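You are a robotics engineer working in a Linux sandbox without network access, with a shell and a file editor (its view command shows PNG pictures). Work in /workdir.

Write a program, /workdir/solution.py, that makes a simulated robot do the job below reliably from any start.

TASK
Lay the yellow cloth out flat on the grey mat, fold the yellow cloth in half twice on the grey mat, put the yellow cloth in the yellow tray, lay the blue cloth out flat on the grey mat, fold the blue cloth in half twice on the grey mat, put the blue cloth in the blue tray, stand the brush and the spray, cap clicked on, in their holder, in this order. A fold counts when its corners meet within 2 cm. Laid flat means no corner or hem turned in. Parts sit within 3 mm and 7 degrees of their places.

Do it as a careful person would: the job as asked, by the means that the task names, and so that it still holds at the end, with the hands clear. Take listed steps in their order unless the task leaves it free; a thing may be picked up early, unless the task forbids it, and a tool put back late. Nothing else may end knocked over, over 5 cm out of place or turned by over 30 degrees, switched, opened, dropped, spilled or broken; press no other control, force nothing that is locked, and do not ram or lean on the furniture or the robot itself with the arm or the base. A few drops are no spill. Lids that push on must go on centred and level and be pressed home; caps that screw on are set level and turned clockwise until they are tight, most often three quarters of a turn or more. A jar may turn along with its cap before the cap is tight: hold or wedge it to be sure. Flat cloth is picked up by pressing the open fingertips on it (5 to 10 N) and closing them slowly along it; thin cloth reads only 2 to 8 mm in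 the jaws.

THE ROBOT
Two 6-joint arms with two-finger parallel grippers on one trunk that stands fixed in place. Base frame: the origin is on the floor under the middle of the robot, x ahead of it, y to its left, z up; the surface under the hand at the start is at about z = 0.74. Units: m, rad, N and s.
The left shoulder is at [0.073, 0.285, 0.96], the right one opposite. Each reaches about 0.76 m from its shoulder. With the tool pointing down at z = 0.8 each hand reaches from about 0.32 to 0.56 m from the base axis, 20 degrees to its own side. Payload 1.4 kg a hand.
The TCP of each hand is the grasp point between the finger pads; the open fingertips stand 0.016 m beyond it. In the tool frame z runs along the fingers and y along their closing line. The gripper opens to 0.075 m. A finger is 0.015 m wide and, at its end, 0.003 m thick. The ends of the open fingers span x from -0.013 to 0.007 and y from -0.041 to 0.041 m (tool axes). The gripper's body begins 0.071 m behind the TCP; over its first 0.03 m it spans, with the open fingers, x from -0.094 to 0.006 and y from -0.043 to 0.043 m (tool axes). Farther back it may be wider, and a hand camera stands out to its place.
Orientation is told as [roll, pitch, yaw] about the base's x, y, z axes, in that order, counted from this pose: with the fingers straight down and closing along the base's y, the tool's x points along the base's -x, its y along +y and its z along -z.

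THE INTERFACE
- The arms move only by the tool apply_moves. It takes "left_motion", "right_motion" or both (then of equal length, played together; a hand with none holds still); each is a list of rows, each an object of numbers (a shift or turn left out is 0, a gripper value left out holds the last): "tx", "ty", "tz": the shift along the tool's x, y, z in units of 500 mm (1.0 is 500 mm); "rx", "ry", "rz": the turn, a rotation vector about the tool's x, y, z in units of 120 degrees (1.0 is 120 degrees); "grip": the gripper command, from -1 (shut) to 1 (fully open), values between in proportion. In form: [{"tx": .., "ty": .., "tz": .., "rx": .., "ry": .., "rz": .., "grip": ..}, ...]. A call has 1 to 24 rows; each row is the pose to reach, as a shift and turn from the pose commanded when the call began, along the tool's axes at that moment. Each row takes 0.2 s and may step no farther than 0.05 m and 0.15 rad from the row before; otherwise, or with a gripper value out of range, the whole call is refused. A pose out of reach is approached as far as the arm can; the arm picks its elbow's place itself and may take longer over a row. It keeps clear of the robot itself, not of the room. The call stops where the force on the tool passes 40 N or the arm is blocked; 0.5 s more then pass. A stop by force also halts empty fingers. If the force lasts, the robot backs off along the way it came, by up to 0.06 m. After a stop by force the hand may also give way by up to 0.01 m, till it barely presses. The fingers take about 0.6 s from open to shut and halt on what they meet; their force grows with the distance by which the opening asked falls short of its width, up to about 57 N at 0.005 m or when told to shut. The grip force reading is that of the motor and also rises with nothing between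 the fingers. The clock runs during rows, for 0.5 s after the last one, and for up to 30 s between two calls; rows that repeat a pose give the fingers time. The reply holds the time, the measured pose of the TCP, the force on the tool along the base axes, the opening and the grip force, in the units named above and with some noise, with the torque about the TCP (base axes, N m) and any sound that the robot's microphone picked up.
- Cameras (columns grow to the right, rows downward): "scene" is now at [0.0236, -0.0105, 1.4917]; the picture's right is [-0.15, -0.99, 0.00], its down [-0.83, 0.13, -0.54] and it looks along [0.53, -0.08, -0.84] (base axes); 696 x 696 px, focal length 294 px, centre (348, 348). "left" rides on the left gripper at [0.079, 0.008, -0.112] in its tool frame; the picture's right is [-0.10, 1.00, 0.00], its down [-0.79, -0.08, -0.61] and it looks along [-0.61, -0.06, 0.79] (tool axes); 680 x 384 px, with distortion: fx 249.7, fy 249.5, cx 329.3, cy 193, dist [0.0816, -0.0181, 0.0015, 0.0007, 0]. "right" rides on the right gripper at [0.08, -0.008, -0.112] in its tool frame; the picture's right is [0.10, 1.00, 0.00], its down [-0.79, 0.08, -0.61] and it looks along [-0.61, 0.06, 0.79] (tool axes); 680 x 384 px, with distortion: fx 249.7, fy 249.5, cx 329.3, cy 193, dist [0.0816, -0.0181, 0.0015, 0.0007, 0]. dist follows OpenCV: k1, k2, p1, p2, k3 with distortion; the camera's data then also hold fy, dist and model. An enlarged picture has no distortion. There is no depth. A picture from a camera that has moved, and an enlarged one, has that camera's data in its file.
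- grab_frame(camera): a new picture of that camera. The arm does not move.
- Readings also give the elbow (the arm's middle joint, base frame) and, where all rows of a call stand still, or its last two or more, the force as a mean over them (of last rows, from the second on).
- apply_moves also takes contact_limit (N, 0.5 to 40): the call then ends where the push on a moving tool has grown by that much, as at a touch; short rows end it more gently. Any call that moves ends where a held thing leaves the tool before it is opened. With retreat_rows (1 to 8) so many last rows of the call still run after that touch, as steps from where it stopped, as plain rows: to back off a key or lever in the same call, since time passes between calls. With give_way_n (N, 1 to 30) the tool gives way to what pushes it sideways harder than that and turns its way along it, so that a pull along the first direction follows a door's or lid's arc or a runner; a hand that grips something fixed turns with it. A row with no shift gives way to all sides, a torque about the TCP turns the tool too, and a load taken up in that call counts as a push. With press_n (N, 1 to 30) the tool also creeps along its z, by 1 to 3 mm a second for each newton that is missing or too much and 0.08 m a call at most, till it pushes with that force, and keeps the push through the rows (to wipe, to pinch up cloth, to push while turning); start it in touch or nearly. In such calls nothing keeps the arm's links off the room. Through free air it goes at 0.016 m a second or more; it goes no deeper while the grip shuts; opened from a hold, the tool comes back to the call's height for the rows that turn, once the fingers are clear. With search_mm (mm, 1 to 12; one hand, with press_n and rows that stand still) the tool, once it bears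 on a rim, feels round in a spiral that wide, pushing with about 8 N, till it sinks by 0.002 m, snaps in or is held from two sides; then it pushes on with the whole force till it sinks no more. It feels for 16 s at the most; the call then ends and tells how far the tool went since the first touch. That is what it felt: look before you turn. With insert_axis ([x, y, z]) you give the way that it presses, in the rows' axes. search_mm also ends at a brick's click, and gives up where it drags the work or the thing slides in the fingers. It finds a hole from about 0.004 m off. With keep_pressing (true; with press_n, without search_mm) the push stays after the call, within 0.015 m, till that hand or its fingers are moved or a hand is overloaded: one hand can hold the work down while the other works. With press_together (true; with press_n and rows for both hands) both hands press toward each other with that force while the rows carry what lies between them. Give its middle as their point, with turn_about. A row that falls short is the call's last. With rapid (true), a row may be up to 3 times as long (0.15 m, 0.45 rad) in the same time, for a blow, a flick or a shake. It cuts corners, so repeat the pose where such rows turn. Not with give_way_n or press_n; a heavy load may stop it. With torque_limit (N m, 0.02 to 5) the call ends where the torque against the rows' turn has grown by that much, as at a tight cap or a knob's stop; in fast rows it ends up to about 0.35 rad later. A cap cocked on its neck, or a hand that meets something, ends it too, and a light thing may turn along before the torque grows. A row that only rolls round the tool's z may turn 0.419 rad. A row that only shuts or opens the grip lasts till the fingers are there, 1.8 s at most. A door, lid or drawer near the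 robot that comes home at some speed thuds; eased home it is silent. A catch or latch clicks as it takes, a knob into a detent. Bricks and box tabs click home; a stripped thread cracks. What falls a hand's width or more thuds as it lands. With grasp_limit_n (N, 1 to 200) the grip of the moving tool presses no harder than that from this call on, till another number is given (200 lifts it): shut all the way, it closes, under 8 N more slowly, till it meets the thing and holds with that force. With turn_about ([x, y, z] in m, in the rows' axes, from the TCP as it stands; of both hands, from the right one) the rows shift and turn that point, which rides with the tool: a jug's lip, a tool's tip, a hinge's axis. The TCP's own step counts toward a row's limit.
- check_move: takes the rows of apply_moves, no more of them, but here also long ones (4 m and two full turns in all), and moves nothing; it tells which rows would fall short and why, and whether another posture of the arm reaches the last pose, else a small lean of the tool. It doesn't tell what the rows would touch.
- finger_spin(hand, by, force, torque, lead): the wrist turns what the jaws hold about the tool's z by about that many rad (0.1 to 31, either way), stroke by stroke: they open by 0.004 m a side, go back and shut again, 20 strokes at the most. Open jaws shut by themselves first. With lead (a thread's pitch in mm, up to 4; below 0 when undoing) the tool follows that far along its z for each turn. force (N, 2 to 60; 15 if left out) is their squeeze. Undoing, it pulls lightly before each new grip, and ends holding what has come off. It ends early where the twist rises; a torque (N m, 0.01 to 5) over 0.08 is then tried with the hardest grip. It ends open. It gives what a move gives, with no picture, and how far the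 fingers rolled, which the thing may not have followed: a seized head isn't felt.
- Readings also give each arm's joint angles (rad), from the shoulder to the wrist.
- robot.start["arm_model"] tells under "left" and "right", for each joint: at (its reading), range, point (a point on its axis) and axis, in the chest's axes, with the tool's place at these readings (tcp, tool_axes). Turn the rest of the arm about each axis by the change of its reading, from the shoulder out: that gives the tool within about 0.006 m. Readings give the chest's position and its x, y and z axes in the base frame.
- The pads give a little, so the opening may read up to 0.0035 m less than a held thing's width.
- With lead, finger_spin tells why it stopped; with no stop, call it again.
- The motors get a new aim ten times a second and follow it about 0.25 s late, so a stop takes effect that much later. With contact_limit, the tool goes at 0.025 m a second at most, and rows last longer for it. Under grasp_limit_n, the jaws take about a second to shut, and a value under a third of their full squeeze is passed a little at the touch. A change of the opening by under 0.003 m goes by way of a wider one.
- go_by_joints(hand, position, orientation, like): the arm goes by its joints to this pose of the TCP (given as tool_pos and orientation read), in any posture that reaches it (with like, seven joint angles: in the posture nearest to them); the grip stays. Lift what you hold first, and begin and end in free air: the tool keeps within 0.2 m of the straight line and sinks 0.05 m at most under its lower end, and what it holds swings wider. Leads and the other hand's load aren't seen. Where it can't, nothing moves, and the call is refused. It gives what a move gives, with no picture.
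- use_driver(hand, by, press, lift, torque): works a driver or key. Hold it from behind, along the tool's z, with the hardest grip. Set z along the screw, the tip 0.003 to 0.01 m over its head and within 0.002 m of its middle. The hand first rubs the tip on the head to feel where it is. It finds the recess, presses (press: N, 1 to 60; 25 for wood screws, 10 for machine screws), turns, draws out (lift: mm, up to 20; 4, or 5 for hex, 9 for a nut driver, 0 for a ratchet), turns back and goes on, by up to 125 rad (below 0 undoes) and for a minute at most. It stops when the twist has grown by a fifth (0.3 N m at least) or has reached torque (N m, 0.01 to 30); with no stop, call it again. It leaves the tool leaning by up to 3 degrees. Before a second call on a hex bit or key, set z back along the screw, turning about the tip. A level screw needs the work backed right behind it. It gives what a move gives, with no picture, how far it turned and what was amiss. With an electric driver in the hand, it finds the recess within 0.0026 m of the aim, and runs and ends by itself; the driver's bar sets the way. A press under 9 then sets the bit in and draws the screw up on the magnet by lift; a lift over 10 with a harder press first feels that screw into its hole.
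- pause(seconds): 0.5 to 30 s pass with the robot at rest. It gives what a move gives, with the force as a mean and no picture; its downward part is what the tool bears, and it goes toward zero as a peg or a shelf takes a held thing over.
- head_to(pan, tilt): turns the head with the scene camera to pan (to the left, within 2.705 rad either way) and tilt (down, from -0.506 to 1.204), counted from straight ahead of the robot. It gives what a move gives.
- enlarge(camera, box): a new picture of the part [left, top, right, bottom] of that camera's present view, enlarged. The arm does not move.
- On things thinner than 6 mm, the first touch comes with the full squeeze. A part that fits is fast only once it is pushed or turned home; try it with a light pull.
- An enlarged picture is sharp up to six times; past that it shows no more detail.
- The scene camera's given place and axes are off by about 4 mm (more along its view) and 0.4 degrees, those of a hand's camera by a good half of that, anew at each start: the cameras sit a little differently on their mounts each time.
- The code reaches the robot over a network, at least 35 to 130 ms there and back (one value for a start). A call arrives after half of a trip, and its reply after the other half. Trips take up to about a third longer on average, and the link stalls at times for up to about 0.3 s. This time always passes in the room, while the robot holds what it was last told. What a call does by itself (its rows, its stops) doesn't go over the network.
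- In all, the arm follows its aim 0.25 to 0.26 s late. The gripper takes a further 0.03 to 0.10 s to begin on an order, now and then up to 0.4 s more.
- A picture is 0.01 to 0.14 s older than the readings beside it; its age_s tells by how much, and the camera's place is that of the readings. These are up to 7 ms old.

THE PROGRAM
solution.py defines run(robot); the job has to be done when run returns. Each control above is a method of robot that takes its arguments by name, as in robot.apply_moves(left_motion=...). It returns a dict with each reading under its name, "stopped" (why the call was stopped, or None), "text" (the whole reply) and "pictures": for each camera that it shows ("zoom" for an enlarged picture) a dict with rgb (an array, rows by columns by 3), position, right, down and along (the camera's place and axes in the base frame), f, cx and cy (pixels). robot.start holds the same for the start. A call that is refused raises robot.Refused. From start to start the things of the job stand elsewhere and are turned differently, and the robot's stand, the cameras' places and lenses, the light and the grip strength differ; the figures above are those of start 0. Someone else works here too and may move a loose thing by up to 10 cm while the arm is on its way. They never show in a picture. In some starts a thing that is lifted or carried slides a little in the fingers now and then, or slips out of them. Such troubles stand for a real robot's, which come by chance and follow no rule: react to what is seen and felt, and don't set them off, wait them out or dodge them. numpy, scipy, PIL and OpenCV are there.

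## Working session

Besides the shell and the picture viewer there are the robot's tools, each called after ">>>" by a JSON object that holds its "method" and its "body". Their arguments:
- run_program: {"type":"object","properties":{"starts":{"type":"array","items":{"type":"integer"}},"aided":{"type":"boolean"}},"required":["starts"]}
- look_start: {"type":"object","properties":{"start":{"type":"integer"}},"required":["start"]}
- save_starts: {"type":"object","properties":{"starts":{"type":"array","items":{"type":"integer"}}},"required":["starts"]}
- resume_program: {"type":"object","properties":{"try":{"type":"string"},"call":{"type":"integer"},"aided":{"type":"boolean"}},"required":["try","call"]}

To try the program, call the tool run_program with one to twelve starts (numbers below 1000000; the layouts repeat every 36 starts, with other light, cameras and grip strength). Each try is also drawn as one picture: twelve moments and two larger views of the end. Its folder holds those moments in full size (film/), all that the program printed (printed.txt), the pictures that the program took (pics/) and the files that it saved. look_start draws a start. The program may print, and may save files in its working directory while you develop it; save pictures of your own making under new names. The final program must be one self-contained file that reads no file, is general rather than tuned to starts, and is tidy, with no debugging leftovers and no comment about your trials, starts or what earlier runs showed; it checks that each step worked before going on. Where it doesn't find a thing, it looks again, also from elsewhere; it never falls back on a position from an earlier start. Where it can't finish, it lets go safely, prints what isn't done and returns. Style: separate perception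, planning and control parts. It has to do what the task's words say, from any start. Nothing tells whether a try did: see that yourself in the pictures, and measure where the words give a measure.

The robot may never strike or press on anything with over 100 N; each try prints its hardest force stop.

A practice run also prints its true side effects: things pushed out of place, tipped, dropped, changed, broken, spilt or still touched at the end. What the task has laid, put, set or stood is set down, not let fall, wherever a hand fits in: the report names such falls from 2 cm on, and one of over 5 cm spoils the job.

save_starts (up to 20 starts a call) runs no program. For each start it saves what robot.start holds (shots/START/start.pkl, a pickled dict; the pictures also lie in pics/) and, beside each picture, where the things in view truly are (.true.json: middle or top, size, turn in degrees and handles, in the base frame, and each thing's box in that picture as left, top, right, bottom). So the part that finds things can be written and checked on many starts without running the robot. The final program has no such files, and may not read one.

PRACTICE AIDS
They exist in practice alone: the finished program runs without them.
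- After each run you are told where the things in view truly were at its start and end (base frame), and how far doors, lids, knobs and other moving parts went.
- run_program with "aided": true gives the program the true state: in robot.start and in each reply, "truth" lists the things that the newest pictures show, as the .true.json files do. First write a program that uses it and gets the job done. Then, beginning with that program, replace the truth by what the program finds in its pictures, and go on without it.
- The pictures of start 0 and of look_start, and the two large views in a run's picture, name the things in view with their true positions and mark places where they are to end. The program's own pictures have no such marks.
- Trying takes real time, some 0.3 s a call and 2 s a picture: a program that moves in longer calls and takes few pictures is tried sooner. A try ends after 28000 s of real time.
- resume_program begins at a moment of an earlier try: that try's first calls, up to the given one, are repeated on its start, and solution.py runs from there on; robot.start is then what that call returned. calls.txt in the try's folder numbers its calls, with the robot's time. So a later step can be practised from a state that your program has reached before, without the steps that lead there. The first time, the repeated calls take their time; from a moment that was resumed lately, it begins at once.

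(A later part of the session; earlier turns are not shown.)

```bash
cd /workdir && cat src/70_clothhands.py src/80_clothjob.py
```

```text
# ----------------------------------------------------------------------------
# Control: pinching, carrying and smoothing cloth
# ----------------------------------------------------------------------------

class ClothHands(Hands):
    """Carries out the plans for a cloth. Each ends with the hands parked, and tells whether the cloth was handled."""

    EMPTY = 0.0005  # the most that jaws read which have shut on nothing
    SMOOTHING, PINCHING = 4.0, 7.0  # how hard the fingertips press
    SHUT, OPEN = np.linspace(1, 0, 10)[1:], np.linspace(0, 1, 9)[1:]
    SWEEP, TOP = 0.014, 0.02
    RIDGE = 0.03  # how high one hand lifts a folded cloth for the other to pinch it whole
    SQUEEZE = 50.0

    def __init__(self, motion, cameras, room, colour, undisturbed):
        super().__init__(motion, cameras, room)
        self.colour, self.undisturbed = colour, undisturbed

    def reach(self, pinches, share=1.0):
        """Whether the hands have got above these pinches, so far open, with the cloth still lying as it was seen."""
        return self.approach({hand: pinch.pose(0.04, share * pinch.opening) for hand, pinch in pinches.items()},
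                             {hand: share * pinch.opening for hand, pinch in pinches.items()}) and self.undisturbed()

    def land(self, poses, force):
        above = {hand: pose.moved(0.008 * UP) for hand, pose in poses.items()}
        self.motion.move(by_hand([above]), speed=0.15)
        self.motion.settle(above, reach=0.002, turn=0.008, tries=2)
        leads = self.motion.press(poses, force)
        DBG(' landed', force, STATE(self.motion, poses), 'miss', [((self.motion.pose(h).tip - p.tip)[:2] * 1e3).round(1).tolist() for h, p in poses.items()])
        return leads

    def pressed_pose(self, hand, pose, lead):
        return self.motion.arms[hand].reading_for(pose).led(lead)

    def stroke(self, pinches, leads, floor, shares):
        """Take the pressed jaws through these shares of their opening. The hand trembles, so that the rows keep their pace."""
        step, rows = shares[1] - shares[0], {hand: [] for hand in pinches}
        for (hand, pinch), (k, share) in itertools.product(pinches.items(), enumerate(shares)):
            pose = self.pressed_pose(hand, pinch.pose(floor, pinch.opening * np.clip(share + step / 2, 0, 1)), leads[hand])
            shift = 0.001 * (k % 2) * along(pinch.yaw) - np.sign(step) * min(0.007, 0.0035 * (k + 1)) * pinch.drift
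            rows[hand].append((pose.moved(np.r_[shift, 0.0]), pinch.opening * share))
        self.motion.play(rows, persist=True, grasp_limit_n=FREE_GRIP)

    def squeeze(self, hands):
        """Tighten jaws that have halted on a loose pleat."""
        loose = [hand for hand in hands if self.motion.squeeze(hand) < 0.7 * self.SQUEEZE and self.motion.width(hand) > self.EMPTY]
        if loose:
            self.motion.grip(dict.fromkeys(loose, 0.0), grasp_limit_n=self.SQUEEZE)
            DBG(' squeezed', STATE(self.motion, hands))

    def pinch(self, pinches, floor=0.001, force=PINCHING):
        """Whether each hand has got hold of the cloth. One that has not smooths it out again, and tries harder."""
        missed, leads = pinches, {}
        for more in (0.0, 4.0, 8.0):
            leads.update(self.land({hand: pinch.pose(floor) for hand, pinch in missed.items()}, force + more))
            SNAP(self, missed, 'landed')
            self.stroke(missed, leads, floor, self.SHUT)
            DBG(' closed', STATE(self.motion, missed))
            self.squeeze(missed)
            SNAP(self, missed, 'closed')
            missed = {hand: pinch for hand, pinch in missed.items() if self.motion.width(hand) < self.EMPTY}
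            if not missed:
                return True
            self.stroke(missed if more < 8.0 else pinches, leads, floor, self.OPEN)
        return False

    def carry(self, way, speed):
        self.motion.move(by_hand(way), speed=speed, persist=True)
        DBG(' carried', STATE(self.motion, way[0]))

    def gap(self):
        return norm(self.motion.pose("left").tip - self.motion.pose("right").tip)

    def let_go(self, poses, opening):
        self.motion.settle(poses, reach=0.004, turn=0.05, tries=1)
        SNAP(self, poses, 'down')
        self.motion.grip(dict.fromkeys(poses, opening))

    def spread(self, pinches, onward):
        """Set the held hem down, sweeping back so that it points outward, and open the jaws along the table."""
        motion, ahead, back = self.motion, np.r_[onward, 0.0], self.SWEEP + 0.009
        down = {hand: pinch.pose(0.001, 0.0).moved(-back * ahead) for hand, pinch in pinches.items()}
        top = {hand: pose.moved(self.TOP * UP + self.SWEEP * ahead) for hand, pose in down.items()}
        self.carry([{hand: pose.moved(0.006 * UP) for hand, pose in top.items()}], 0.12)
        motion.settle(top, reach=0.003, turn=0.015, tries=2)
        SNAP(self, pinches, 'top')
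        low = {hand: pose.moved(0.004 * UP) for hand, pose in down.items()}
        motion.move({hand: [pose.moved(-0.006 * ahead)] for hand, pose in low.items()}, speed=0.05, persist=True,
                    leads={hand: Pose(motion.lead(hand).p * UP, motion.lead(hand).R) for hand in pinches})
        motion.settle(low, reach=0.005, turn=0.012, tries=1)
        leads = {hand: Pose(lead.p + ahead * (0.005 - lead.p @ ahead), lead.R)
                 for hand, lead in motion.press(down, self.SMOOTHING).items()}
        DBG(' pressed', STATE(motion, pinches))
        SNAP(self, pinches, 'pressed')
        motion.play({hand: [(self.pressed_pose(hand, pinch.pose(0.001, pinch.opening * np.clip((k - 1) / 8, 0, 1)), leads[hand])
                             .moved(-back * ahead * max(0.0, 1 - (k + 1) / 4)), pinch.opening * np.clip((k - 2) / 8, 0, 1))
                            for k in range(11)] for hand, pinch in pinches.items()}, persist=True)
        DBG(' spread', STATE(motion, pinches), [round(1e3 * (p.pose(0.001).tip - motion.pose(h).tip) @ ahead) for h, p in pinches.items()])
        SNAP(self, pinches, 'spread')

    def hang(self, plan):
        held = self.reach(plan.pinches) and self.pinch(plan.pinches)
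        if held:
            self.carry(plan.way, 0.18)
            gap = min(plan.gap + 0.004, self.gap() - 0.002)
            DBG(' gap', round(gap, 3), round(plan.gap, 3))
            AIR(self)
            way, pinches = plan_laying(self.room, plan, gap) or plan_laying(self.room, plan, plan.gap)
            self.carry(way, 0.16)
            if pinches:
                self.spread(pinches, plan.onward)
            else:
                self.let_go(way[-1], 0.025)
        self.park(plan.pinches, 0.05)
        return held

    def span(self, plan):
        held = self.reach(plan.pinches) and self.pinch(plan.pinches)
        if held:
            self.carry(plan.way, 0.18)
            for gap in np.arange(plan.gap + 0.025, 0.34, 0.025):
                way = plain_way_down(self.room, plan, gap)
                if way:
                    self.carry(way[:1], 0.15)
                if not way or self.gap() < gap - 0.012:
                    break
            DBG(' gap', round(self.gap(), 3), round(plan.gap, 3))
            AIR(self)
            way = next(filter(None, (plain_way_down(self.room, plan, gap) for gap in np.linspace(self.gap(), plan.gap, 3))))
            self.carry(way, 0.16)
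            self.let_go(way[-1], 0.025)
        self.park(plan.pinches, 0.05)
        return held

    def wipe(self, pinches):
        """Set the shut fingertips on the cloth and open them along it."""
        reached = self.reach(pinches, 0.0)
        if reached:
            leads = self.land({hand: pinch.pose(0.001, 0.0) for hand, pinch in pinches.items()}, self.SMOOTHING)
            SNAP(self, pinches, 'unwiped')
            self.stroke(pinches, leads, 0.001, self.OPEN)
            DBG(' wiped', STATE(self.motion, pinches), [p.place.round(3) for p in pinches.values()])
            SNAP(self, pinches, 'wiped')
        self.park(pinches, 0.05)
        return reached

    def drag(self, plan, speed=0.15, floor=0.001):
        held = self.reach(plan.pinches) and self.pinch(plan.pinches, floor)
        if held:
            self.carry(plan.way, speed)
            self.let_go(plan.way[-1], 0.025)
        self.park(plan.pinches, 0.05)
        return held

    def pinch_doubled(self, pinches, hem_hand):
        """Whether the hands hold a once-folded cloth. Lifting its spine first raises both layers for the hand at the hems."""
        (hand, spine), = ((hand, pinch) for hand, pinch in pinches.items() if hand != hem_hand)
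        if not self.pinch({hand: spine}):
            return False
        self.carry([{hand: spine.pose(self.RIDGE).moved(np.r_[0.006 * along(spine.yaw), 0.0])}], 0.1)
        if self.pinch({hem_hand: pinches[hem_hand]}, force=self.PINCHING + 3.0):
            return True
        self.carry([{hand: spine.pose(0.008)}], 0.1)
        self.stroke({hand: spine}, self.land({hand: spine.pose(0.001)}, self.SMOOTHING), 0.001, self.OPEN)
        return False

    def fold(self, plan, hem_hand=None):
        held = self.reach(plan.pinches) and (self.pinch_doubled(plan.pinches, hem_hand) if hem_hand else self.pinch(plan.pinches))
        if held:
            *down, clear, beyond = plan.way
            if hem_hand: self.carry([{h: p.pose(0.045) for h, p in plan.pinches.items()}], 0.11); ARCH(self, hem_hand); down = down[1:]  #DEV
            self.carry(down, 0.11)
            self.let_go(down[-1], 0.018)
            self.carry([clear], 0.06)
            self.motion.settle(clear, reach=0.003, turn=0.05, tries=1)
            self.carry([beyond], 0.06)
            SNAP(self, plan.pinches, 'free')
        self.park(plan.pinches, 0.05)
        return held

    def push(self, poses, shifts):
        """Press the fingertips on the cloth at these poses, take them on by these shifts, and lift them."""
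        motion, rows, count = self.motion, {}, 4 + int(max(map(norm, shifts.values())) / 0.008)
        self.land(poses, self.SMOOTHING)
        SNAP(self, poses, 'unpushed')
        for hand, pose in poses.items():
            arm, shift, start = motion.arms[hand], np.r_[shifts[hand], 0.0], motion.command[hand]
            end = arm.overcoming(arm.reading_for(pose), arm.reading_for(pose.moved(shift)))
            end = end.led(arm.give(pose, self.SMOOTHING * (0.8 * unit(shift) - 1.5 * UP))) if shift.any() else start
            rows[hand] = [(start.towards(end, min(1.0, (k + 1) / count)), motion.opening[hand]) for k in range(count + 1)]
        motion.play(rows, persist=True)
        DBG(' slid', STATE(motion, poses), [((motion.pose(h).tip - p.tip)[:2] * 1e3).round().tolist() for h, p in poses.items()], [(d * 1e3).round().tolist() for d in shifts.values()])
        SNAP(self, poses, 'pushed')
        motion.move({hand: [motion.pose(hand).moved(0.012 * UP)] for hand in poses}, speed=0.1, persist=True)

    def slide(self, plan):
        reached = self.reach(plan.pinches)
        if reached:
            self.push({hand: pinch.pose(0.001) for hand, pinch in plan.pinches.items()}, plan.shifts)
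        self.park(plan.pinches, 0.04)
        return reached


# ----------------------------------------------------------------------------
# The job: one cloth
# ----------------------------------------------------------------------------

LOOSE, FLAT, HALVED, QUARTERED, STOWED = range(5)


class ClothJob:
    """Lays one cloth flat, folds it twice and puts it into its tray, looking at it after every action."""

    ACTIONS = 60
    STATES = ("is not laid flat", "is not folded", "is folded only once", "is not in its tray")
    GOOD_HEM, POOR_HEM = 0.4, -0.6
    BLUNT, TIP = 0.009, 0.025  # the most that is missing of a corner that arches, and of one whose tip alone is turned in
    MOST_TURNS = 3

    def __init__(self, motion, cameras, room, colour, side):
        self.cameras, self.room, self.colour, self.side, self.trays = cameras, room, colour, side, room.trays
        self.hands = ClothHands(motion, cameras, room, colour, self.undisturbed)
        self.overview = self.tray = self.cloth = self.quad = None
        self.empty = None  # a picture of the tray from before the cloth was put into it
        self.state = LOOSE
        self.spine = self.crease = None  # the directions in which the first and the second fold lie
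        self.held = np.zeros(2)  # the direction of the edge last held, the longer the less it is worth holding again
        self.layings = []  # the ways in which the cloth has been laid down since it was last spread
        self.tried = Counter()  # remedies since it was last laid down
        self.fresh, self.drawn_corners = True, []
        self.free_hem = None  # the direction of the hem to hang it by, when it has been turned over or folded badly
        self.turns, self.smoothings = 0, 0  # how often it has been turned over, and hung from lying spread since
        self.last = "heap"  #DEV

    def survey(self):
        return self.cameras.scene(self.room.mat.place([[-0.22, -0.2 * self.side], [0.26, 0.45 * self.side]]))

    def find_tray(self):
        self.overview = self.survey()
        if not (self.tray and tray_is_at(self.overview, self.colour, self.tray)):
            self.tray = find_tray(self.overview, self.colour) or self.cameras.glance(lambda view: find_tray(view, self.colour))
            if not self.tray:
                raise Failed(f"the {self.colour} tray was not found")
            self.room.things[self.colour + " tray"] = rim_balls(self.tray)
            self.trays[self.colour], self.empty = self.tray, None
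            DBG(' TRAY', self.colour, self.room.mat.offset(self.tray.middle).round(3), np.degrees(self.tray.yaw).round())

    def tray_view(self):
        return self.cameras.scene(self.tray.middle, TRAY_HALF + 0.02)

    def look(self):
        self.find_tray()
        cloth = find_cloth(self.overview, self.colour, self.tray)
        if cloth is None and self.state != QUARTERED:
            cloth = self.cameras.glance(lambda view: find_cloth(view, self.colour, self.tray))
        if cloth:
            cloth = find_cloth(self.cameras.scene(cloth.outline[::10], 0.02, 0.02), self.colour, self.tray) or cloth
        elif self.empty:
            cloth = find_stowed_cloth(self.empty, self.tray_view(), self.colour)
        self.cloth, self.quad = cloth, cloth and Quad(cloth)
        SEEN(self, self.last)  #DEV

    def undisturbed(self):
        now = self.survey()
        if has_moved(self.overview, now, self.colour): DBG(' DISTURBED'); SAVE('before', self.overview); SAVE('moved', now)  #DEV
        return not has_moved(self.overview, now, self.colour)

    def assess(self):
        """How far the job has got: a step on from before, as far as before, or back at the start."""
        cloth, quad = self.cloth, self.quad
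        if self.state == QUARTERED and (cloth is None or is_stowed(cloth, self.tray)):
            return STOWED
        if cloth is None:
            raise Failed(f"the {self.colour} cloth was not found")
        if self.state >= HALVED and self.crease is not None and is_quartered(quad, self.spine, self.crease):
            return QUARTERED
        if self.state >= FLAT and self.spine is not None and is_halved(quad, self.spine):
            return HALVED
        return FLAT if self.is_flat() and overhang(self.room.mat, cloth.outline) < 0.002 else LOOSE

    def corner_key(self, k):
        return tuple(self.quad.corners[k] > self.quad.middle)

    def bad_corners(self):
        """The corners that may be turned in, the worst first. One that stays a little blunt when wiped only arches."""
        gaps, blunt = self.quad.corner_gaps, self.BLUNT * (1 if self.turns < self.MOST_TURNS else 2)
        return [k for k in np.argsort(-gaps) if not self.cloth.tip(self.quad.corners[k])
                and not (gaps[k] < blunt and self.tried[plan_corner_wipe, self.corner_key(k)])]

    def is_flat(self):
        return has_full_size(self.cloth, self.quad) and not self.bad_corners()

    def remedy(self, key, most, planner, action, *arguments):
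        """Plan and do something that leaves the cloth lying, at most so many times. Returns whether it was tried."""
        plan = self.tried[planner, key] < most and self.room.plan(planner, self.cloth, self.quad, *arguments)
        if plan:
            self.last = planner.__name__[5:]  #DEV
            self.tried[planner, key] += 1
            action(plan)
        return bool(plan)

    def shift(self):
        return self.remedy(None, 4, plan_shift, self.hands.slide)

    def stretch(self):
        """Draw a pleat out, as long as that makes the cloth larger."""
        return self.remedy(round(self.cloth.area / 0.002), 1, plan_stretch, self.hands.slide)

    def mend_corner(self, k):
        """Pull a rumpled corner out, or wipe a tip open that is turned up; pull too where there is no way to wipe."""
        key = self.corner_key(k)
        pull, wipe = (key, 1, plan_corner_pull, self.hands.slide, k), (key, 1, plan_corner_wipe, self.hands.wipe, k)
        if self.quad.corner_gaps[k] > self.TIP and self.remedy(*pull) or self.remedy(*wipe):
            return True
        self.tried[plan_corner_wipe, key] += 1
        return self.tried[plan_corner_wipe, key] == 1 and self.remedy(*pull)

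    def mend_corners(self, corners):
        return any(map(self.mend_corner, corners))

    def turn_over(self):
        """Lay the cloth on its other face, where a tip that is turned under can be wiped. Returns whether that is due."""
        bad = self.bad_corners()
        if not bad or self.tried["missed"] > 1 or self.smoothings < 2 and self.quad.corner_gaps[bad[0]] > self.TIP:
            return False
        plans = (plan_hang(self.room, self.cloth, self.quad.hem((bad[0] + k) % 4, self.cloth), True) for k in (1, 2))
        _, plan = min(filter(None, plans), key=lambda option: option[0], default=(None, None))
        if plan and self.lay(plan, "turn"):
            self.free_hem, self.turns, self.smoothings = -plan.onward, self.turns + 1, 0
        return bool(plan)

    def lay(self, plan, how, held=(0.0, 0.0)):
        """Whether the hands have hung the cloth and laid it down by this plan."""
        done = self.hands.hang(plan)
        if done:
            self.laid(how, held)
        else:
            self.tried["missed"] += 1
        return done

    def laid(self, how, held=(0.0, 0.0)):
        self.last = how  #DEV
        self.fresh, self.free_hem = False, None
        self.layings.append(how)
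        self.held = np.asarray(held)
        self.tried.clear()

    def hang(self, least, hems=None):
        """Hang the cloth by its likeliest hem, rather another than the last times. Returns whether one is good enough."""
        def repeats(hem):
            return max(0.0, norm(self.held) + 2 * self.held @ left_of(unit(hem.ends[0] - hem.ends[1]))) / 3

        best = None
        hems = hems or self.cloth.hems() + [self.quad.hem(k, self.cloth) for k in range(4) if self.cloth.area > SPREAD_AREA]
        for score, hem in sorted(((hem.score - 0.6 * repeats(hem), hem) for hem in hems), key=lambda pair: -pair[0])[:6]:
            if score < least or self.tried["missed"] > 2 or best and -3 * score > best[0]:
                break
            cost, plan = plan_hang(self.room, self.cloth, hem) or (np.inf, None)
            DBG(' hem', hem.ends.round(3).tolist(), round(score, 2), round(cost, 2), plan and (plan.onward[0], plan.ramp))
            if plan and (best is None or cost - 3 * score < best[0]):
                best = cost - 3 * score, plan, hem
        if best:
            _, plan, hem = best
            if not self.lay(plan, "hang", plan.onward * (min(repeats(hem), 1.0) + 1)):
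                self.held = 2 * left_of(unit(hem.ends[0] - hem.ends[1]))
        return bool(best)

    def unhook(self):
        """Lift the cloth off a tray that it lies on, so that it does not tow that along. Returns whether it had to."""
        trays = [tray for tray in self.trays.values() if contact(self.cloth, tray) is not None]
        plan = trays and self.layings[-1:] != ["unhook"] and plan_unhook(self.room, self.cloth, trays[0])
        if plan:
            self.layings.append("unhook")
            self.last = "unhook"  #DEV
            DBG(' unhook', [p.place.round(3) for p in plan.pinches.values()], plan.onward.round(2))
            self.hands.drag(plan, 0.1)
        return bool(plan)

    def span(self):
        """Hang the cloth by two tips that lie far apart. Returns whether there was a way to."""
        pairs = [(norm(a.place - b.place) + 0.04 * (a.square + b.square), (a.place, b.place))
                 for a, b in itertools.combinations(self.cloth.corners, 2) if norm(a.place - b.place) > 0.17]
        plans = (plan_span(self.room, self.cloth, tips) for _, tips in sorted(pairs, key=lambda pair: -pair[0])[:4])
        plan = next(filter(None, plans), None)
        if plan:
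            self.laid("span")
            self.hands.span(plan)
        return bool(plan)

    def drag(self, height):
        """Draw the cloth onto the mat by a corner. Returns whether there was a way to."""
        things = [balls[0, :2] for name, balls in self.room.things.items() if name in (BRUSH.name, SPRAY.name, CAP.name)]
        plan = plan_opening_drag(self.room, self.cloth, things, height, self.drawn_corners[-2:])
        if plan:
            (hand, pinch), = plan.pinches.items()
            DBG(' drag', height, hand, pinch.place.round(3), plan.way[-1][hand].tip.round(3), len(plan.way))
            if self.hands.drag(plan):
                self.laid("drag")
                self.drawn_corners += [pinch.place, plan.way[-1][hand].tip[:2]]
            else:
                self.drawn_corners.append(pinch.place)
        return bool(plan)

    def smooth(self):
        """Do the next thing for a cloth that lies spread. Returns whether there is any."""
        self.layings.clear()
        beyond = overhang(self.room.mat, self.cloth.outline)
        astray = beyond > 0.03 or beyond > 0.002 and abs(skew_of(self.quad, self.room.mat)) > 0.3
        return (astray and (self.rehang(self.GOOD_HEM) or self.shift())
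                or self.quad.lengths.min() < 0.243 and self.stretch()
                or self.quad.lengths.min() < 0.232 and self.smoothings < 3 and self.rehang(self.POOR_HEM)
                or self.mend_corners(self.bad_corners())
                or beyond >= 0.002 and self.is_flat() and self.shift()
                or self.turn_over()
                or self.rehang(self.POOR_HEM))

    def rehang(self, least):
        hung = self.hang(least)
        self.smoothings += hung
        return hung

    def untangle(self):
        """Do the next thing for a cloth that lies in a heap or in several layers. Returns whether there is any."""
        wide = self.cloth.area > SPREAD_AREA
        if not wide and (self.unhook() or (self.fresh or norm(self.cloth.middle - self.room.mat.middle) > 0.17) and self.drag(DRAG_HEIGHT)):
            return True
        hangs = len(list(itertools.takewhile("hang".__eq__, reversed(self.layings))))
        others = [how for how in self.layings if how != "hang"]
        return (self.hang(self.POOR_HEM + 0.5 * hangs - 2.0 * wide - 0.4 * (self.layings[-1:] == ["span"]))
                or others[-1:] != ["span"] and self.span()
                or self.drag(LIFT_HEIGHT) or self.drag(DRAG_HEIGHT) or self.span() or self.hang(-np.inf))

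    def unfold(self):
        """Hang a cloth that has been turned over, or folded badly once, by its free hem. Returns whether it has one."""
        if self.free_hem is None:
            return False
        k = self.quad.facing(self.free_hem)
        return (self.layings[-1:] == ["turn"] and self.mend_corners([j for j in self.bad_corners() if (j - k) % 4 < 2])
                or self.hang(-np.inf, [self.quad.hem(k, self.cloth)]))

    def flatten(self):
        if not (self.unfold() or is_spread(self.cloth, self.quad) and self.smooth() or self.untangle()):
            raise Failed(f"the hands have no way to the {self.colour} cloth")
        self.spine = self.crease = None

    def halve(self):
        plan = self.room.plan(plan_first_fold, self.cloth, self.quad, self.side)
        if not plan:
            return self.flatten()
        DBG(' fold1', np.degrees(heading(plan.onward)).round(), {h: (p.place.round(3).tolist(), round(float(p.lean), 1)) for h, p in plan.pinches.items()})
        if self.hands.fold(plan):
            self.laid("fold", 3 * plan.onward)
            self.last = "fold1"  #DEV
            self.spine, self.free_hem = plan.onward, -plan.onward

    def quarter(self):
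        k = self.quad.facing(self.spine)
        spine, hem = self.quad.midpoints[[k, k - 2]]
        plan = self.room.plan(plan_second_fold, spine, hem, self.tray)
        if not plan:
            return self.flatten()
        DBG(' fold2', np.degrees(heading(plan.onward)).round(), 'spine', spine.round(3), {h: (p.place.round(3).tolist(), round(float(p.lean), 1)) for h, p in plan.pinches.items()})
        if self.hands.fold(plan, "left" if hem[1] > spine[1] else "right"):
            self.laid("fold", 3 * plan.onward)
            self.last = "fold2"  #DEV
            self.spine, self.crease = left_of(plan.onward) * np.sign(spine[1] - hem[1]), plan.onward

    def stow(self):
        k = int(np.argmax(self.quad.corners @ (self.spine + self.crease)))
        inward = self.quad.inward(k)
        corner = self.cloth.outline[(self.cloth.outline @ inward).argmin()]
        plan = self.room.plan(plan_stow, corner, inward, self.tray)
        if not plan:
            return self.flatten()
        self.last = "stowed"  #DEV
        self.empty = self.tray_view()
        SAVE('empty', self.empty)
        self.hands.drag(plan, 0.1, 0.003)

    def do(self):
        for _ in range(self.ACTIONS):
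            self.look()
            self.state = self.assess()
            DBG('STATE', self.state)
            if self.state == STOWED:
                return
            DEV_HOOK(self)  #DEV
            (self.flatten, self.halve, self.quarter, self.stow)[self.state]()
        raise Failed(f"the {self.colour} cloth {self.STATES[self.state]}")
```

```bash
cd /workdir && cat src/45_clothplan.py
```

```text
# ----------------------------------------------------------------------------
# Planning: spreading, folding and stowing a cloth
# ----------------------------------------------------------------------------

HEM_INSET = 0.009  # of the outer fingertip from both hems at a corner
DEEP_INSET = 0.024  # the same where a lower layer is to be left lying
TAUT = 0.012  # how much farther apart than the hem is long the soft arms are told to go
DRAG_HEIGHT, LIFT_HEIGHT, UNHOOK_HEIGHT, STOW_HEIGHT = 0.055, 0.27, 0.14, 0.05
UNHOOK_LENGTH = 0.16
WIPE_HEIGHT = 0.0045  # of the wiping finger at the end of its stroke
STOW_ROLL = 0.03  # lowers the finger that slides along the mat
STOW_BEND = 0.27  # of the way into the tray from its diagonal, by which the trailing cloth lags
FOLD_INSET = 0.014  # of a fold's pinch from the edge
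SECOND_INSETS = (0.015, 0.022)  # the same at the spine and at the hems of the once-folded cloth
FOLD_ANGLES = np.radians([60, 70, 80, 120, 110, 100, 50, 90])  # at which the first fold is laid down, the best first
RAMPS = (1.0, 0.55)  # shares of the full run-up for a shallow touchdown


@dataclass
class Carry:
    """A pinch by one or both hands, and the way they then go."""
    pinches: dict
    way: list  # poses per hand, step by step
    onward: np.ndarray  # the direction in which the cloth is laid down


@dataclass
class Hang(Carry):
    """A carry with the cloth taut between the hands; its way down is planned once the gap between them is known."""
    yaws: dict
    end: np.ndarray  # where the middle between the hands ends
    length: float  # of the cloth below the hands
    gap: float  # between the hands
    ramp: float  # how much of the run-up for a shallow touchdown there is room for
    flipped: bool = False  # whether the cloth is laid on its other face

    def stations(self, gap):
        """The way down: the tail meets the table at a shallow angle, so that it is drawn out and not tucked under."""
        steps = [(self.length + 0.03 + 0.06 * self.ramp, self.length + 0.035),
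                 (self.length + 0.02 + 0.055 * self.ramp, self.length + 0.006),
                 (self.length + 0.005 * self.ramp, self.length - 0.022), (0.075, 0.06)]
        return [(self.end - self.onward * short, height, gap, 0.0) for short, height in steps]


@dataclass
class Slide:
    """Shut fingertips that press on the cloth and shift it."""
    pinches: dict
    shifts: dict


def pair_way(room, stations, yaws, leans):
    """Both hands' poses along stations of (middle, height, gap, turn), or None."""
    way = []
    for middle, height, gap, turn in stations:
        points = {hand: at(middle + SIDE[hand] * gap / 2 * along(np.pi / 2 + turn), height) for hand in HANDS}
        holds = pair_of_holds(room, points, {hand: yaws[hand] + turn for hand in HANDS},
                              {hand: leans[hand] * along(yaws[hand] + turn) for hand in HANDS})
        if holds is None:
            return None
        way.append({hand: hold.pose() for hand, hold in holds.items()})
    halfway = ({hand: a[hand].towards(b[hand], 0.5) for hand in HANDS} for a, b in zip(way, way[1:]))
    return way if all(map(room.apart, halfway)) else None


def rising(start, end, count=3):
    """Stations from one to the other that gain their height and their gap early."""
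    return [tuple(a + (min(1.0, 1.5 * share) if k in (1, 2) else share) * (b - a) for k, (a, b) in enumerate(zip(start, end)))
            for share in np.linspace(0, 1, count + 1)]


def station_of(pinches, height):
    left, right = (pinches[hand].place for hand in HANDS)
    return (left + right) / 2, height, norm(left - right), wrap(heading(left - right) - np.pi / 2)


def flat_places(mat):
    """Where a flat cloth is best laid: on the mat, or else near it."""
    y = np.clip(0.0, mat.middle[1] - 0.012, mat.middle[1] + 0.012)
    return [np.array([mat.middle[0] + x, y]) for x in (-0.005, -0.02, 0.012, -0.035, 0.03, 0.055, -0.06, 0.08)]


def hem_pinches(room, cloth, hem, way, inset):
    """Pinches at the hem's ends, for laying it away from the robot (way 1) or toward it (-1), and their cost; or None."""
    ends, ways = (dict(zip(HANDS, pair[::-int(way)])) for pair in (hem.ends, hem.ways))
    if abs(wrap(heading(ends["left"] - ends["right"]) - np.pi / 2)) > 1.75:
        return None
    options = {}
    for hand in HANDS:
        best, inward = heading(ways[hand]), way * SIDE[hand] * -left_of(ways[hand])
        target = ends[hand] + inset * ways[hand] + (inset + PINCH_OPENING / 2) * inward
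        options[hand] = pinch_options(room, hand, cloth, target, best + np.add.outer([0, np.pi], [-0.5, -0.25, 0, 0.25, 0.5]).ravel(),
                                      lambda yaw: 8 * wrap(yaw - best, np.pi) ** 2 + 1.7 * (np.cos(yaw - best) < 0))
    pair = pair_of_pinches(room, options)
    return pair and (*pair, {hand: wrap(pair[1][hand].yaw - heading(ways[hand]) - SIDE[hand] * np.pi / 2) for hand in HANDS})


def spreading(room, hand, inner, yaw, onward):
    """Ways to open the jaws on the table while the inner finger stays at this place."""
    anchor = -np.sign(left_of(along(yaw)) @ onward)
    end = inner - anchor * PINCH_OPENING / 2 * left_of(along(yaw))
    rows = leaning_pinches(room, hand, [inner - 0.035 * onward, end], yaw, anchor=anchor)
    return [row[-1] for row in rows if abs(row[-1].yaw - yaw) < 1e-6]


def plain_way_down(room, hang, gap):
    """The way down, with this gap, to where the jaws just open; or None."""
    return pair_way(room, hang.stations(gap) + [(hang.end, 0.012, gap, 0.0)], hang.yaws, dict.fromkeys(HANDS, 0.1))


def plan_laying(room, hang, gap):
    """The way down with this gap between the hands, and the pinches (if any) that are undone at its end; or None."""
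    if hang.flipped:
        way = plain_way_down(room, hang, gap)
        return way and (way, {})
    spreads = [spreading(room, hand, hang.end + [0, SIDE[hand] * gap / 2], hang.yaws[hand], hang.onward) for hand in HANDS]
    spread = next((dict(zip(HANDS, pair)) for pair in itertools.product(*spreads)
                   if room.apart({hand: pinch.pose(0, 0) for hand, pinch in zip(HANDS, pair)})), None)
    way = spread and pair_way(room, hang.stations(gap), hang.yaws, {hand: spread[hand].lean for hand in HANDS})
    return way and (way, spread)


def plan_hang(room, cloth, hem, flipped=False):
    """Lift the cloth by the ends of this hem and lay it down on the mat. Returns the cost and the plan, or None."""
    plans, inset = [], HEM_INSET if cloth.area > 0.6 * CLOTH_SIDE ** 2 else DEEP_INSET
    length, gap = CLOTH_SIDE - inset - PINCH_OPENING, min(CLOTH_SIDE, hem.length + 0.04) - 2 * inset
    for way in (1.0, -1.0):
        pair = hem_pinches(room, cloth, hem, -way if flipped else way, inset)
        for ramp, (rank, target) in itertools.product(RAMPS, enumerate(flat_places(room.mat))) if pair else ():
            cost, pinches, yaws = pair
            onward, start = np.array([way, 0.0]), station_of(pinches, 0.04)
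            hang = Hang(pinches, [], onward, yaws, target + onward * (length - CLOTH_SIDE / 2), length, gap, ramp, flipped)
            laying = plan_laying(room, hang, gap)
            hang.way = laying and pair_way(room, rising(start, hang.stations(gap + TAUT)[0]), yaws,
                                           {hand: laying[1][hand].lean if laying[1] else 0.1 for hand in HANDS})
            if hang.way:
                plans.append((cost + 0.1 * rank + 2 * (1 - ramp) + 0.3 * abs(start[3]), hang))
                break
    return min(plans, key=lambda plan: plan[0], default=None)


def plan_span(room, cloth, tips):
    """Lift a tangled cloth by two far tips, draw it taut between them and lay it down; or None."""
    places = sorted((cloth.within(tip, 0.036) for tip in tips), key=lambda place: -place[1])
    options = {}
    for hand, place, other in zip(HANDS, places, places[::-1]):
        turns = (0.0, 0.4, -0.4, 0.8, -0.8, 1.2, -1.2, np.pi)
        options[hand] = sorted(((abs(turn) + 2 * (pinch.lean - 0.1) ** 2, pinch) for turn in turns
                                for pinch, in leaning_pinches(room, hand, [place], heading(other - place) + turn)),
                               key=lambda option: option[0])
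    pair = pair_of_pinches(room, options)
    for target, way in itertools.product(flat_places(room.mat), (1.0, -1.0)) if pair else ():
        start, onward = station_of(pair[1], 0.04), np.array([way, 0.0])
        yaws = {hand: pinch.yaw - start[3] for hand, pinch in pair[1].items()}
        hang = Hang(pair[1], [], onward, yaws, target + 0.06 * onward, 0.175, start[2], 0.5)
        hang.way = plain_way_down(room, hang, hang.gap) and pair_way(room, rising(start, hang.stations(hang.gap)[0]), yaws,
                                                               dict.fromkeys(HANDS, 0.1))
        if hang.way:
            return hang
    return None


def plan_drag(room, hand, cloth, corner, end, height):
    """Draw the cloth by a corner to this place, at first so high; or None."""
    onward, best = unit(end - corner.place), heading(corner.inward) + np.pi / 2
    turn = wrap(heading(onward) - heading(-corner.inward))
    options = pinch_options(room, hand, cloth, corner.place,
                            [best + more + half for more in (-0.6, -0.3, 0, 0.3, 0.6) for half in (0, np.pi)],
                            lambda yaw: 2 * wrap(yaw - best, np.pi) ** 2, NARROW_OPENING)
    for _, pinch in options[:8]:
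        route = [(pinch.place, DRAG_HEIGHT, 0.0), (end - 0.02 * onward, DRAG_HEIGHT, turn), (end, 0.012, turn)]
        if height > DRAG_HEIGHT:
            route[1:1] = [(end - onward * (height - 0.04), height, turn), (end - onward * (height - 0.08), height - 0.06, turn)]
        holds = [reachable_hold(room, hand, at(place, z), pinch.yaw + more) for place, z, more in route]
        if all(holds) and all(room.way_in({hand: pose}) is not None for pose in (pinch.pose(0.04), holds[-1].pose())):
            return Carry({hand: pinch}, [{hand: pose} for pose in (pinch.pose(0.03), *(hold.pose() for hold in holds))], onward)
    return None


def plan_unhook(room, cloth, tray):
    """Lift the cloth straight up beside a tray that it lies on, and set it down nearer to the mat; or None."""
    hand, rim = "left" if tray.middle[1] > room.mat.middle[1] else "right", contact(cloth, tray)
    away = unit(turned(np.sign(tray.offset(rim)) * (abs(tray.offset(rim)) > 0.9 * abs(tray.offset(rim)).max()), tray.yaw))
    onward, bearing = unit(0.5 * away + unit(room.mat.place([-0.06, 0.0]) - rim)), azimuth(room, hand, rim)
    options = pinch_options(room, hand, cloth, rim + 0.025 * away, bearing + np.arange(-1.6, 1.7, 0.4), lambda yaw: 0.2 * abs(yaw - bearing))
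    for _, pinch in options[:8]:
        end = pinch.place + UNHOOK_LENGTH * onward
        route = [(pinch.place, UNHOOK_HEIGHT), (end - 0.02 * onward, UNHOOK_HEIGHT), (end, 0.02)]
        holds = [reachable_hold(room, hand, at(place, z), pinch.yaw) for place, z in route]
        if all(holds) and all(room.way_in({hand: pose}) is not None for pose in (pinch.pose(0.04), holds[-1].pose())):
            return Carry({hand: pinch}, [{hand: hold.pose()} for hold in holds], onward)
    return None


def sweeps(cloth, end, things):
    """Whether the cloth would be drawn over one of these places on its way."""
    hull = cv2.convexHull(np.vstack([cloth.outline[::5], end]).astype(np.float32))
    return any(cv2.pointPolygonTest(hull, (float(x), float(y)), True) > -0.008 for x, y in things)


def plan_opening_drag(room, cloth, things, height, shunned):
    """The drag onto the mat that is likeliest to open the cloth, rather not by a corner at the shunned places; or None."""
    options = []
    for corner in cloth.corners:
        merit = 0.5 * corner.quality + 0.2 * (2.2 - corner.angle) - sum(norm(corner.place - place) < 0.04 for place in shunned)
        for offset in itertools.product(np.arange(-0.12, 0.13, 0.04), repeat=2):
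            end = room.mat.place(offset)
            way = unit(end - corner.place)
            if norm(end - corner.place) > 0.08 and corner.angle < 2.3:
                fitness = 1.5 * abs(way[1]) if height > DRAG_HEIGHT else unit(corner.place - cloth.middle) @ way
                cost = 6 * norm(end - 0.17 * way - room.mat.middle) - fitness - merit
                options.append((cost + sweeps(cloth, end, things), corner, end))
    tried = []
    for _, corner, end in sorted(options, key=lambda option: option[0]):
        for hand in sorted(HANDS, key=lambda hand: -SIDE[hand] * (corner.place[1] + end[1] / 2)):
            base = room.arms[hand].base[:2]
            if max(norm(end - base), norm(corner.place - base) - 0.04) < 0.6 and tried.count((corner.index, hand)) < 4:
                tried.append((corner.index, hand))
                plan = plan_drag(room, hand, cloth, corner, end, height)
                if plan:
                    return plan
    return None


def plan_slide(room, spots, shifts):
    """Both hands' fingertips on these two spots, to go on by these shifts; or None."""
    plans = []
    for order in ((0, 1), (1, 0)):
        if spots[order[0]][1] < spots[order[1]][1] - 0.06:
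            continue
        options = {hand: [] for hand in HANDS}
        for (hand, k), turn in itertools.product(zip(HANDS, order), (0, -0.5, 0.5, -1.0, 1.0)):
            yaw = azimuth(room, hand, spots[k]) + turn
            place = spots[k] + 0.004 * along(yaw)
            options[hand] += [(2 * (pinch.lean - 0.15) ** 2 + 0.2 * abs(turn), pinch) for pinch, _ in
                              leaning_pinches(room, hand, [place, place + shifts[k]], yaw, opening=0.0) if pinch.lean > 0.05]
        pair = pair_of_pinches(room, {hand: sorted(found, key=lambda option: option[0]) for hand, found in options.items()})
        moves = {hand: shifts[k] for hand, k in zip(HANDS, order)}
        if pair and room.apart({hand: pinch.pose().moved(np.r_[moves[hand], 0.0]) for hand, pinch in pair[1].items()}):
            plans.append((pair[0], Slide(pair[1], moves)))
    return min(plans, key=lambda plan: plan[0])[1] if plans else None


def spot_within(cloth, start, way):
    """The first place from start along this way that has room for a fingertip on the cloth."""
    places = start + np.outer(np.arange(-0.01, 0.09, 0.001), way)
    return places[(cloth.grid.look_up(cloth.depth, places) > 0.008).argmax()]


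def plan_stretch(room, cloth, quad):
    """Pin one end of the shortest side and pull at the other, nearer to the pleat, to draw that out; or None."""
    k = int(quad.lengths.argmin())
    a, b, beyond_b, beyond_a = np.roll(quad.corners, -k, 0)
    if cloth.pleat_share(a, b) > 0.5:
        a, b, beyond_a, beyond_b = b, a, beyond_b, beyond_a
    for pulled, pinned in ((0.05, 0.05), (0.05, 0.25), (0.25, 0.25), (0.25, 0.5), (0.5, 0.5), (0.05, 0.6), (0.25, 0.9)):
        start, opposite, pin = a + pulled * (beyond_a - a), b + pulled * (beyond_b - b), b + pinned * (beyond_b - b)
        way, missing = unit(start - opposite), CLOTH_SIDE - norm(start - opposite)
        for back in (0.0, 0.06) if missing > 0.003 else ():
            spots = [spot_within(cloth, start, -way), spot_within(cloth, pin + (0.012 + back) * way, way)]
            plan = plan_slide(room, spots, [(missing + 0.006) * way, np.zeros(2)])
            if plan:
                return plan
    return None


def plan_corner_pull(room, cloth, quad, k):
    """Pin the cloth and pull a rumpled corner out along the diagonal; or None."""
    start, way = quad.corners[k], quad.inward(k)
    pull = -(min(quad.corner_gaps[k], 0.03) + 0.006) * way
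    plans = (plan_slide(room, [spot_within(cloth, start, way), start + far * turned(way, angle)], [pull, np.zeros(2)])
             for far, angle in ((0.25, 0.0), (0.18, 0.0), (0.2, 0.45), (0.2, -0.45)))
    return next(filter(None, plans), None)


def plan_corner_wipe(room, cloth, quad, k):
    """A pinch to open along the diagonal, one finger pinning the cloth and the other wiping a turned-up tip out; or None."""
    inset = max(PINCH_OPENING, 2 * quad.corner_gaps[k] + 0.02)
    options, opening = [], min(inset, 0.07)
    for hand, half, turn in itertools.product(HANDS, (1, -1), (0.0, 0.35, -0.35)):
        way = turned(quad.inward(k), turn)
        pinned = quad.corners[k] + inset * way
        rows = leaning_pinches(room, hand, [pinned, pinned - opening / 2 * way], heading(way) - half * np.pi / 2,
                               opening=opening, anchor=half, roll=-half * WIPE_HEIGHT / opening)
        options += [(abs(wrap(pinch.yaw - azimuth(room, hand, pinned))) + 2 * abs(pinch.lean - 0.1) + 4 * abs(turn), hand, pinch)
                    for _, pinch in rows]
    plans = ({hand: pinch} for _, hand, pinch in sorted(options, key=lambda option: option[0])[:6]
             if room.way_in({hand: pinch.pose(0.04, 0.0)}) is not None)
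    return next(plans, None)


def skew_of(quad, mat):
    return wrap(heading(quad.midpoints[0] - quad.midpoints[2]) - mat.yaw, np.pi / 2)


def plan_shift(room, cloth, quad):
    """Draw the spread cloth toward the mat's middle, and square with it, by the two corners that lead; or None."""
    way = flat_places(room.mat)[0] - quad.middle
    k = quad.facing(way)
    ends = [(quad.corners[j], quad.inward(j)) for j in (k, (k + 1) % 4)]
    for share, inset in itertools.product((1.0, 0.5), (0.0, 0.2)):
        shift, turn = share * unit(way) * min(norm(way), 0.09), -share * np.clip(skew_of(quad, room.mat), -0.3, 0.3)
        spots = [spot_within(cloth, corner + inset * (other - corner), inward) for (corner, inward), (other, _) in zip(ends, ends[::-1])]
        plan = plan_slide(room, spots, [quad.middle + shift + turned(spot - quad.middle, turn) - spot for spot in spots])
        if plan:
            return plan
    return None


def fold_pinches(room, ends, insets):
    """Pinches that close across the line between these ends, so far from each; or None."""
    line = unit(ends[1] - ends[0])
    places = sorted([ends[0] + insets[0] * line, ends[1] - insets[1] * line], key=lambda place: -place[1])
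    options = {hand: sorted(((2 * (pinch.lean - 0.15) ** 2, pinch) for pinch, in
                             leaning_pinches(room, hand, [place], heading(other - place), opening=NARROW_OPENING)),
                            key=lambda option: option[0])
               for hand, place, other in zip(HANDS, places, places[::-1])}
    pair = pair_of_pinches(room, options)
    return pair and pair[1]


def plan_fold(room, pinches, target, onward, ramp):
    """Lift a cloth double by pinches on its middle line and lay it down with its middle at target; or None."""
    start, pleat = station_of(pinches, 0.03), pinches["left"].opening / 2
    gap, turn = start[2] + 0.003, start[3] + wrap(heading(onward) - start[3], np.pi)
    length = CLOTH_SIDE / 2 - pleat
    end = target + onward * (length - CLOTH_SIDE / 4)
    steps = [(length + 0.11 * ramp, length + 0.02), (length + 0.015 + 0.05 * ramp, length + 0.003), (length + 0.02, length - 0.015),
             (length / 2 + 0.03, length / 2), (0.055, 0.03), (0.016, 0.026), (0.0, 0.009),
             (-0.004, 0.013), (-pleat - 0.008, 0.014)]  # the open jaws topple the pleat, clear of the upper layer
    stations = [(end - onward * short, height, gap, turn) for short, height in steps]
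    yaws, leans = ({hand: value(pinch) for hand, pinch in pinches.items()}
                   for value in (lambda pinch: pinch.yaw - start[3], lambda pinch: pinch.lean))
    way = (pair_way(room, stations[:1], yaws, leans) and pair_way(room, stations[-1:], yaws, leans)
           and pair_way(room, rising((start[0], length + 0.025, gap, start[3]), stations[0], 2) + stations[1:], yaws, leans))
    return way and Carry(pinches, [{hand: pinch.pose(0.03) for hand, pinch in pinches.items()}] + way, onward)


def fold_places(mat, onward, length):
    """Places on the mat for the middle of a folded cloth, so long, whose fold leads onward; the best in reach first."""
    free = MAT_HALF - 0.012 - CLOTH_SIDE * abs(onward) / 4 - length * abs(onward[::-1]) / 2
    places = [mat.place(free * share) for share in itertools.product((-1, -0.5, 0, 0.5, 1), repeat=2)]
    return sorted(places, key=lambda place: norm(place - [0.42, 0.0]))


def plan_first_fold(room, cloth, quad, side):
    """Fold the flat cloth and lay it turned so that both hands can take it for the second fold; or None."""
    far_left, near_left, near_right, far_right = np.roll(quad.corners, -quad.facing(np.array([0.0, 1.0])), 0)
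    pinches = fold_pinches(room, [cloth.halfway(near_left, far_left), cloth.halfway(near_right, far_right)], [FOLD_INSET] * 2)
    for way, ramp, angle in itertools.product((side, -side), RAMPS, FOLD_ANGLES) if pinches else ():
        onward, places = along(way * angle), []
        for place in fold_places(room.mat, onward, CLOTH_SIDE):
            places += [place] * all(norm(place - other) > 0.017 for other in places)
        for target in places[:5]:
            plan = plan_fold(room, pinches, target, onward, ramp)
            second = target + np.outer([1, -1], onward) * CLOTH_SIDE / 4
            if plan and all(fold_pinches(room, second + [shift, 0], SECOND_INSETS) for shift in (0.008, -0.008)):
                return plan
    return None


def plan_second_fold(room, spine, hem, tray):
    """Fold the once-folded cloth across, and lay it so that it can be drawn to the tray by its closed corner; or None."""
    pinches = fold_pinches(room, [spine, hem], SECOND_INSETS)
    side, closed = np.sign(tray.middle[1] - room.mat.middle[1]), np.sign(spine[1] - hem[1]) * np.pi / 4
    for ramp, angle in itertools.product(RAMPS, side * np.radians([45, 60, 25, 10, -10]) - closed) if pinches else ():
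        outward = along(angle + closed)
        places = fold_places(room.mat, along(angle), CLOTH_SIDE / 2)
        for target in sorted(places, key=lambda place: norm(place - room.mat.place([-0.04, 0.05 * side]))):
            plan = plan_fold(room, pinches, target, along(angle), ramp)
            if plan and plan_stow(room, target + (CLOTH_SIDE / 8 ** 0.5 + 0.008) * outward, -outward, tray):
                return plan
    return None


def plan_stow(room, corner, inward, tray):
    """Gather the folded cloth's closed corner from outside, and draw it over the rim and along the tray's diagonal; or None."""
    hand = "left" if tray.middle[1] > room.mat.middle[1] else "right"
    diagonal = max((unit(turned(c, tray.yaw)) for c in SQUARE), key=lambda way: way @ unit(tray.middle - corner - 0.1 * inward))
    onward = turned(diagonal, STOW_BEND * np.sign(wrap(heading(diagonal) - heading(tray.middle - corner))))
    held, turn = PINCH_OPENING - 0.008, wrap(heading(onward) - heading(-inward))
    end = tray.middle + diagonal * (CLOTH_SIDE / 8 ** 0.5 - held + 0.008)
    yaws = heading(inward) + np.array([1, -1]) * np.pi / 2
    for yaw in sorted(yaws, key=lambda yaw: abs(wrap(yaw - azimuth(room, hand, corner)))):
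        anchor = np.sign(left_of(along(yaw)) @ inward)
        place = corner + (held - PINCH_OPENING / 2) * inward + 0.002 * along(yaw)
        for pinch, in leaning_pinches(room, hand, [place], yaw, anchor=anchor, roll=anchor * STOW_ROLL)[:3]:
            start = pinch.pose(0.03, 0.0).tip[:2]
            route = [(start - 0.015 * inward, STOW_HEIGHT, 0.0), (end - 0.17 * onward, STOW_HEIGHT, turn),
                     (end - 0.08 * onward, STOW_HEIGHT, turn), (end - 0.015 * onward, 0.034, turn), (end, TRAY_FLOOR + 0.008, turn)]
            if (start - route[1][0]) @ onward > 0:
                del route[1]
            holds = [reachable_hold(room, hand, at(place, z), pinch.yaw + more) for place, z, more in route]
            if all(holds) and room.way_in({hand: pinch.pose(0.04)}) is not None:
                return Carry({hand: pinch}, [{hand: hold.pose()} for hold in holds], onward)
    return None
```

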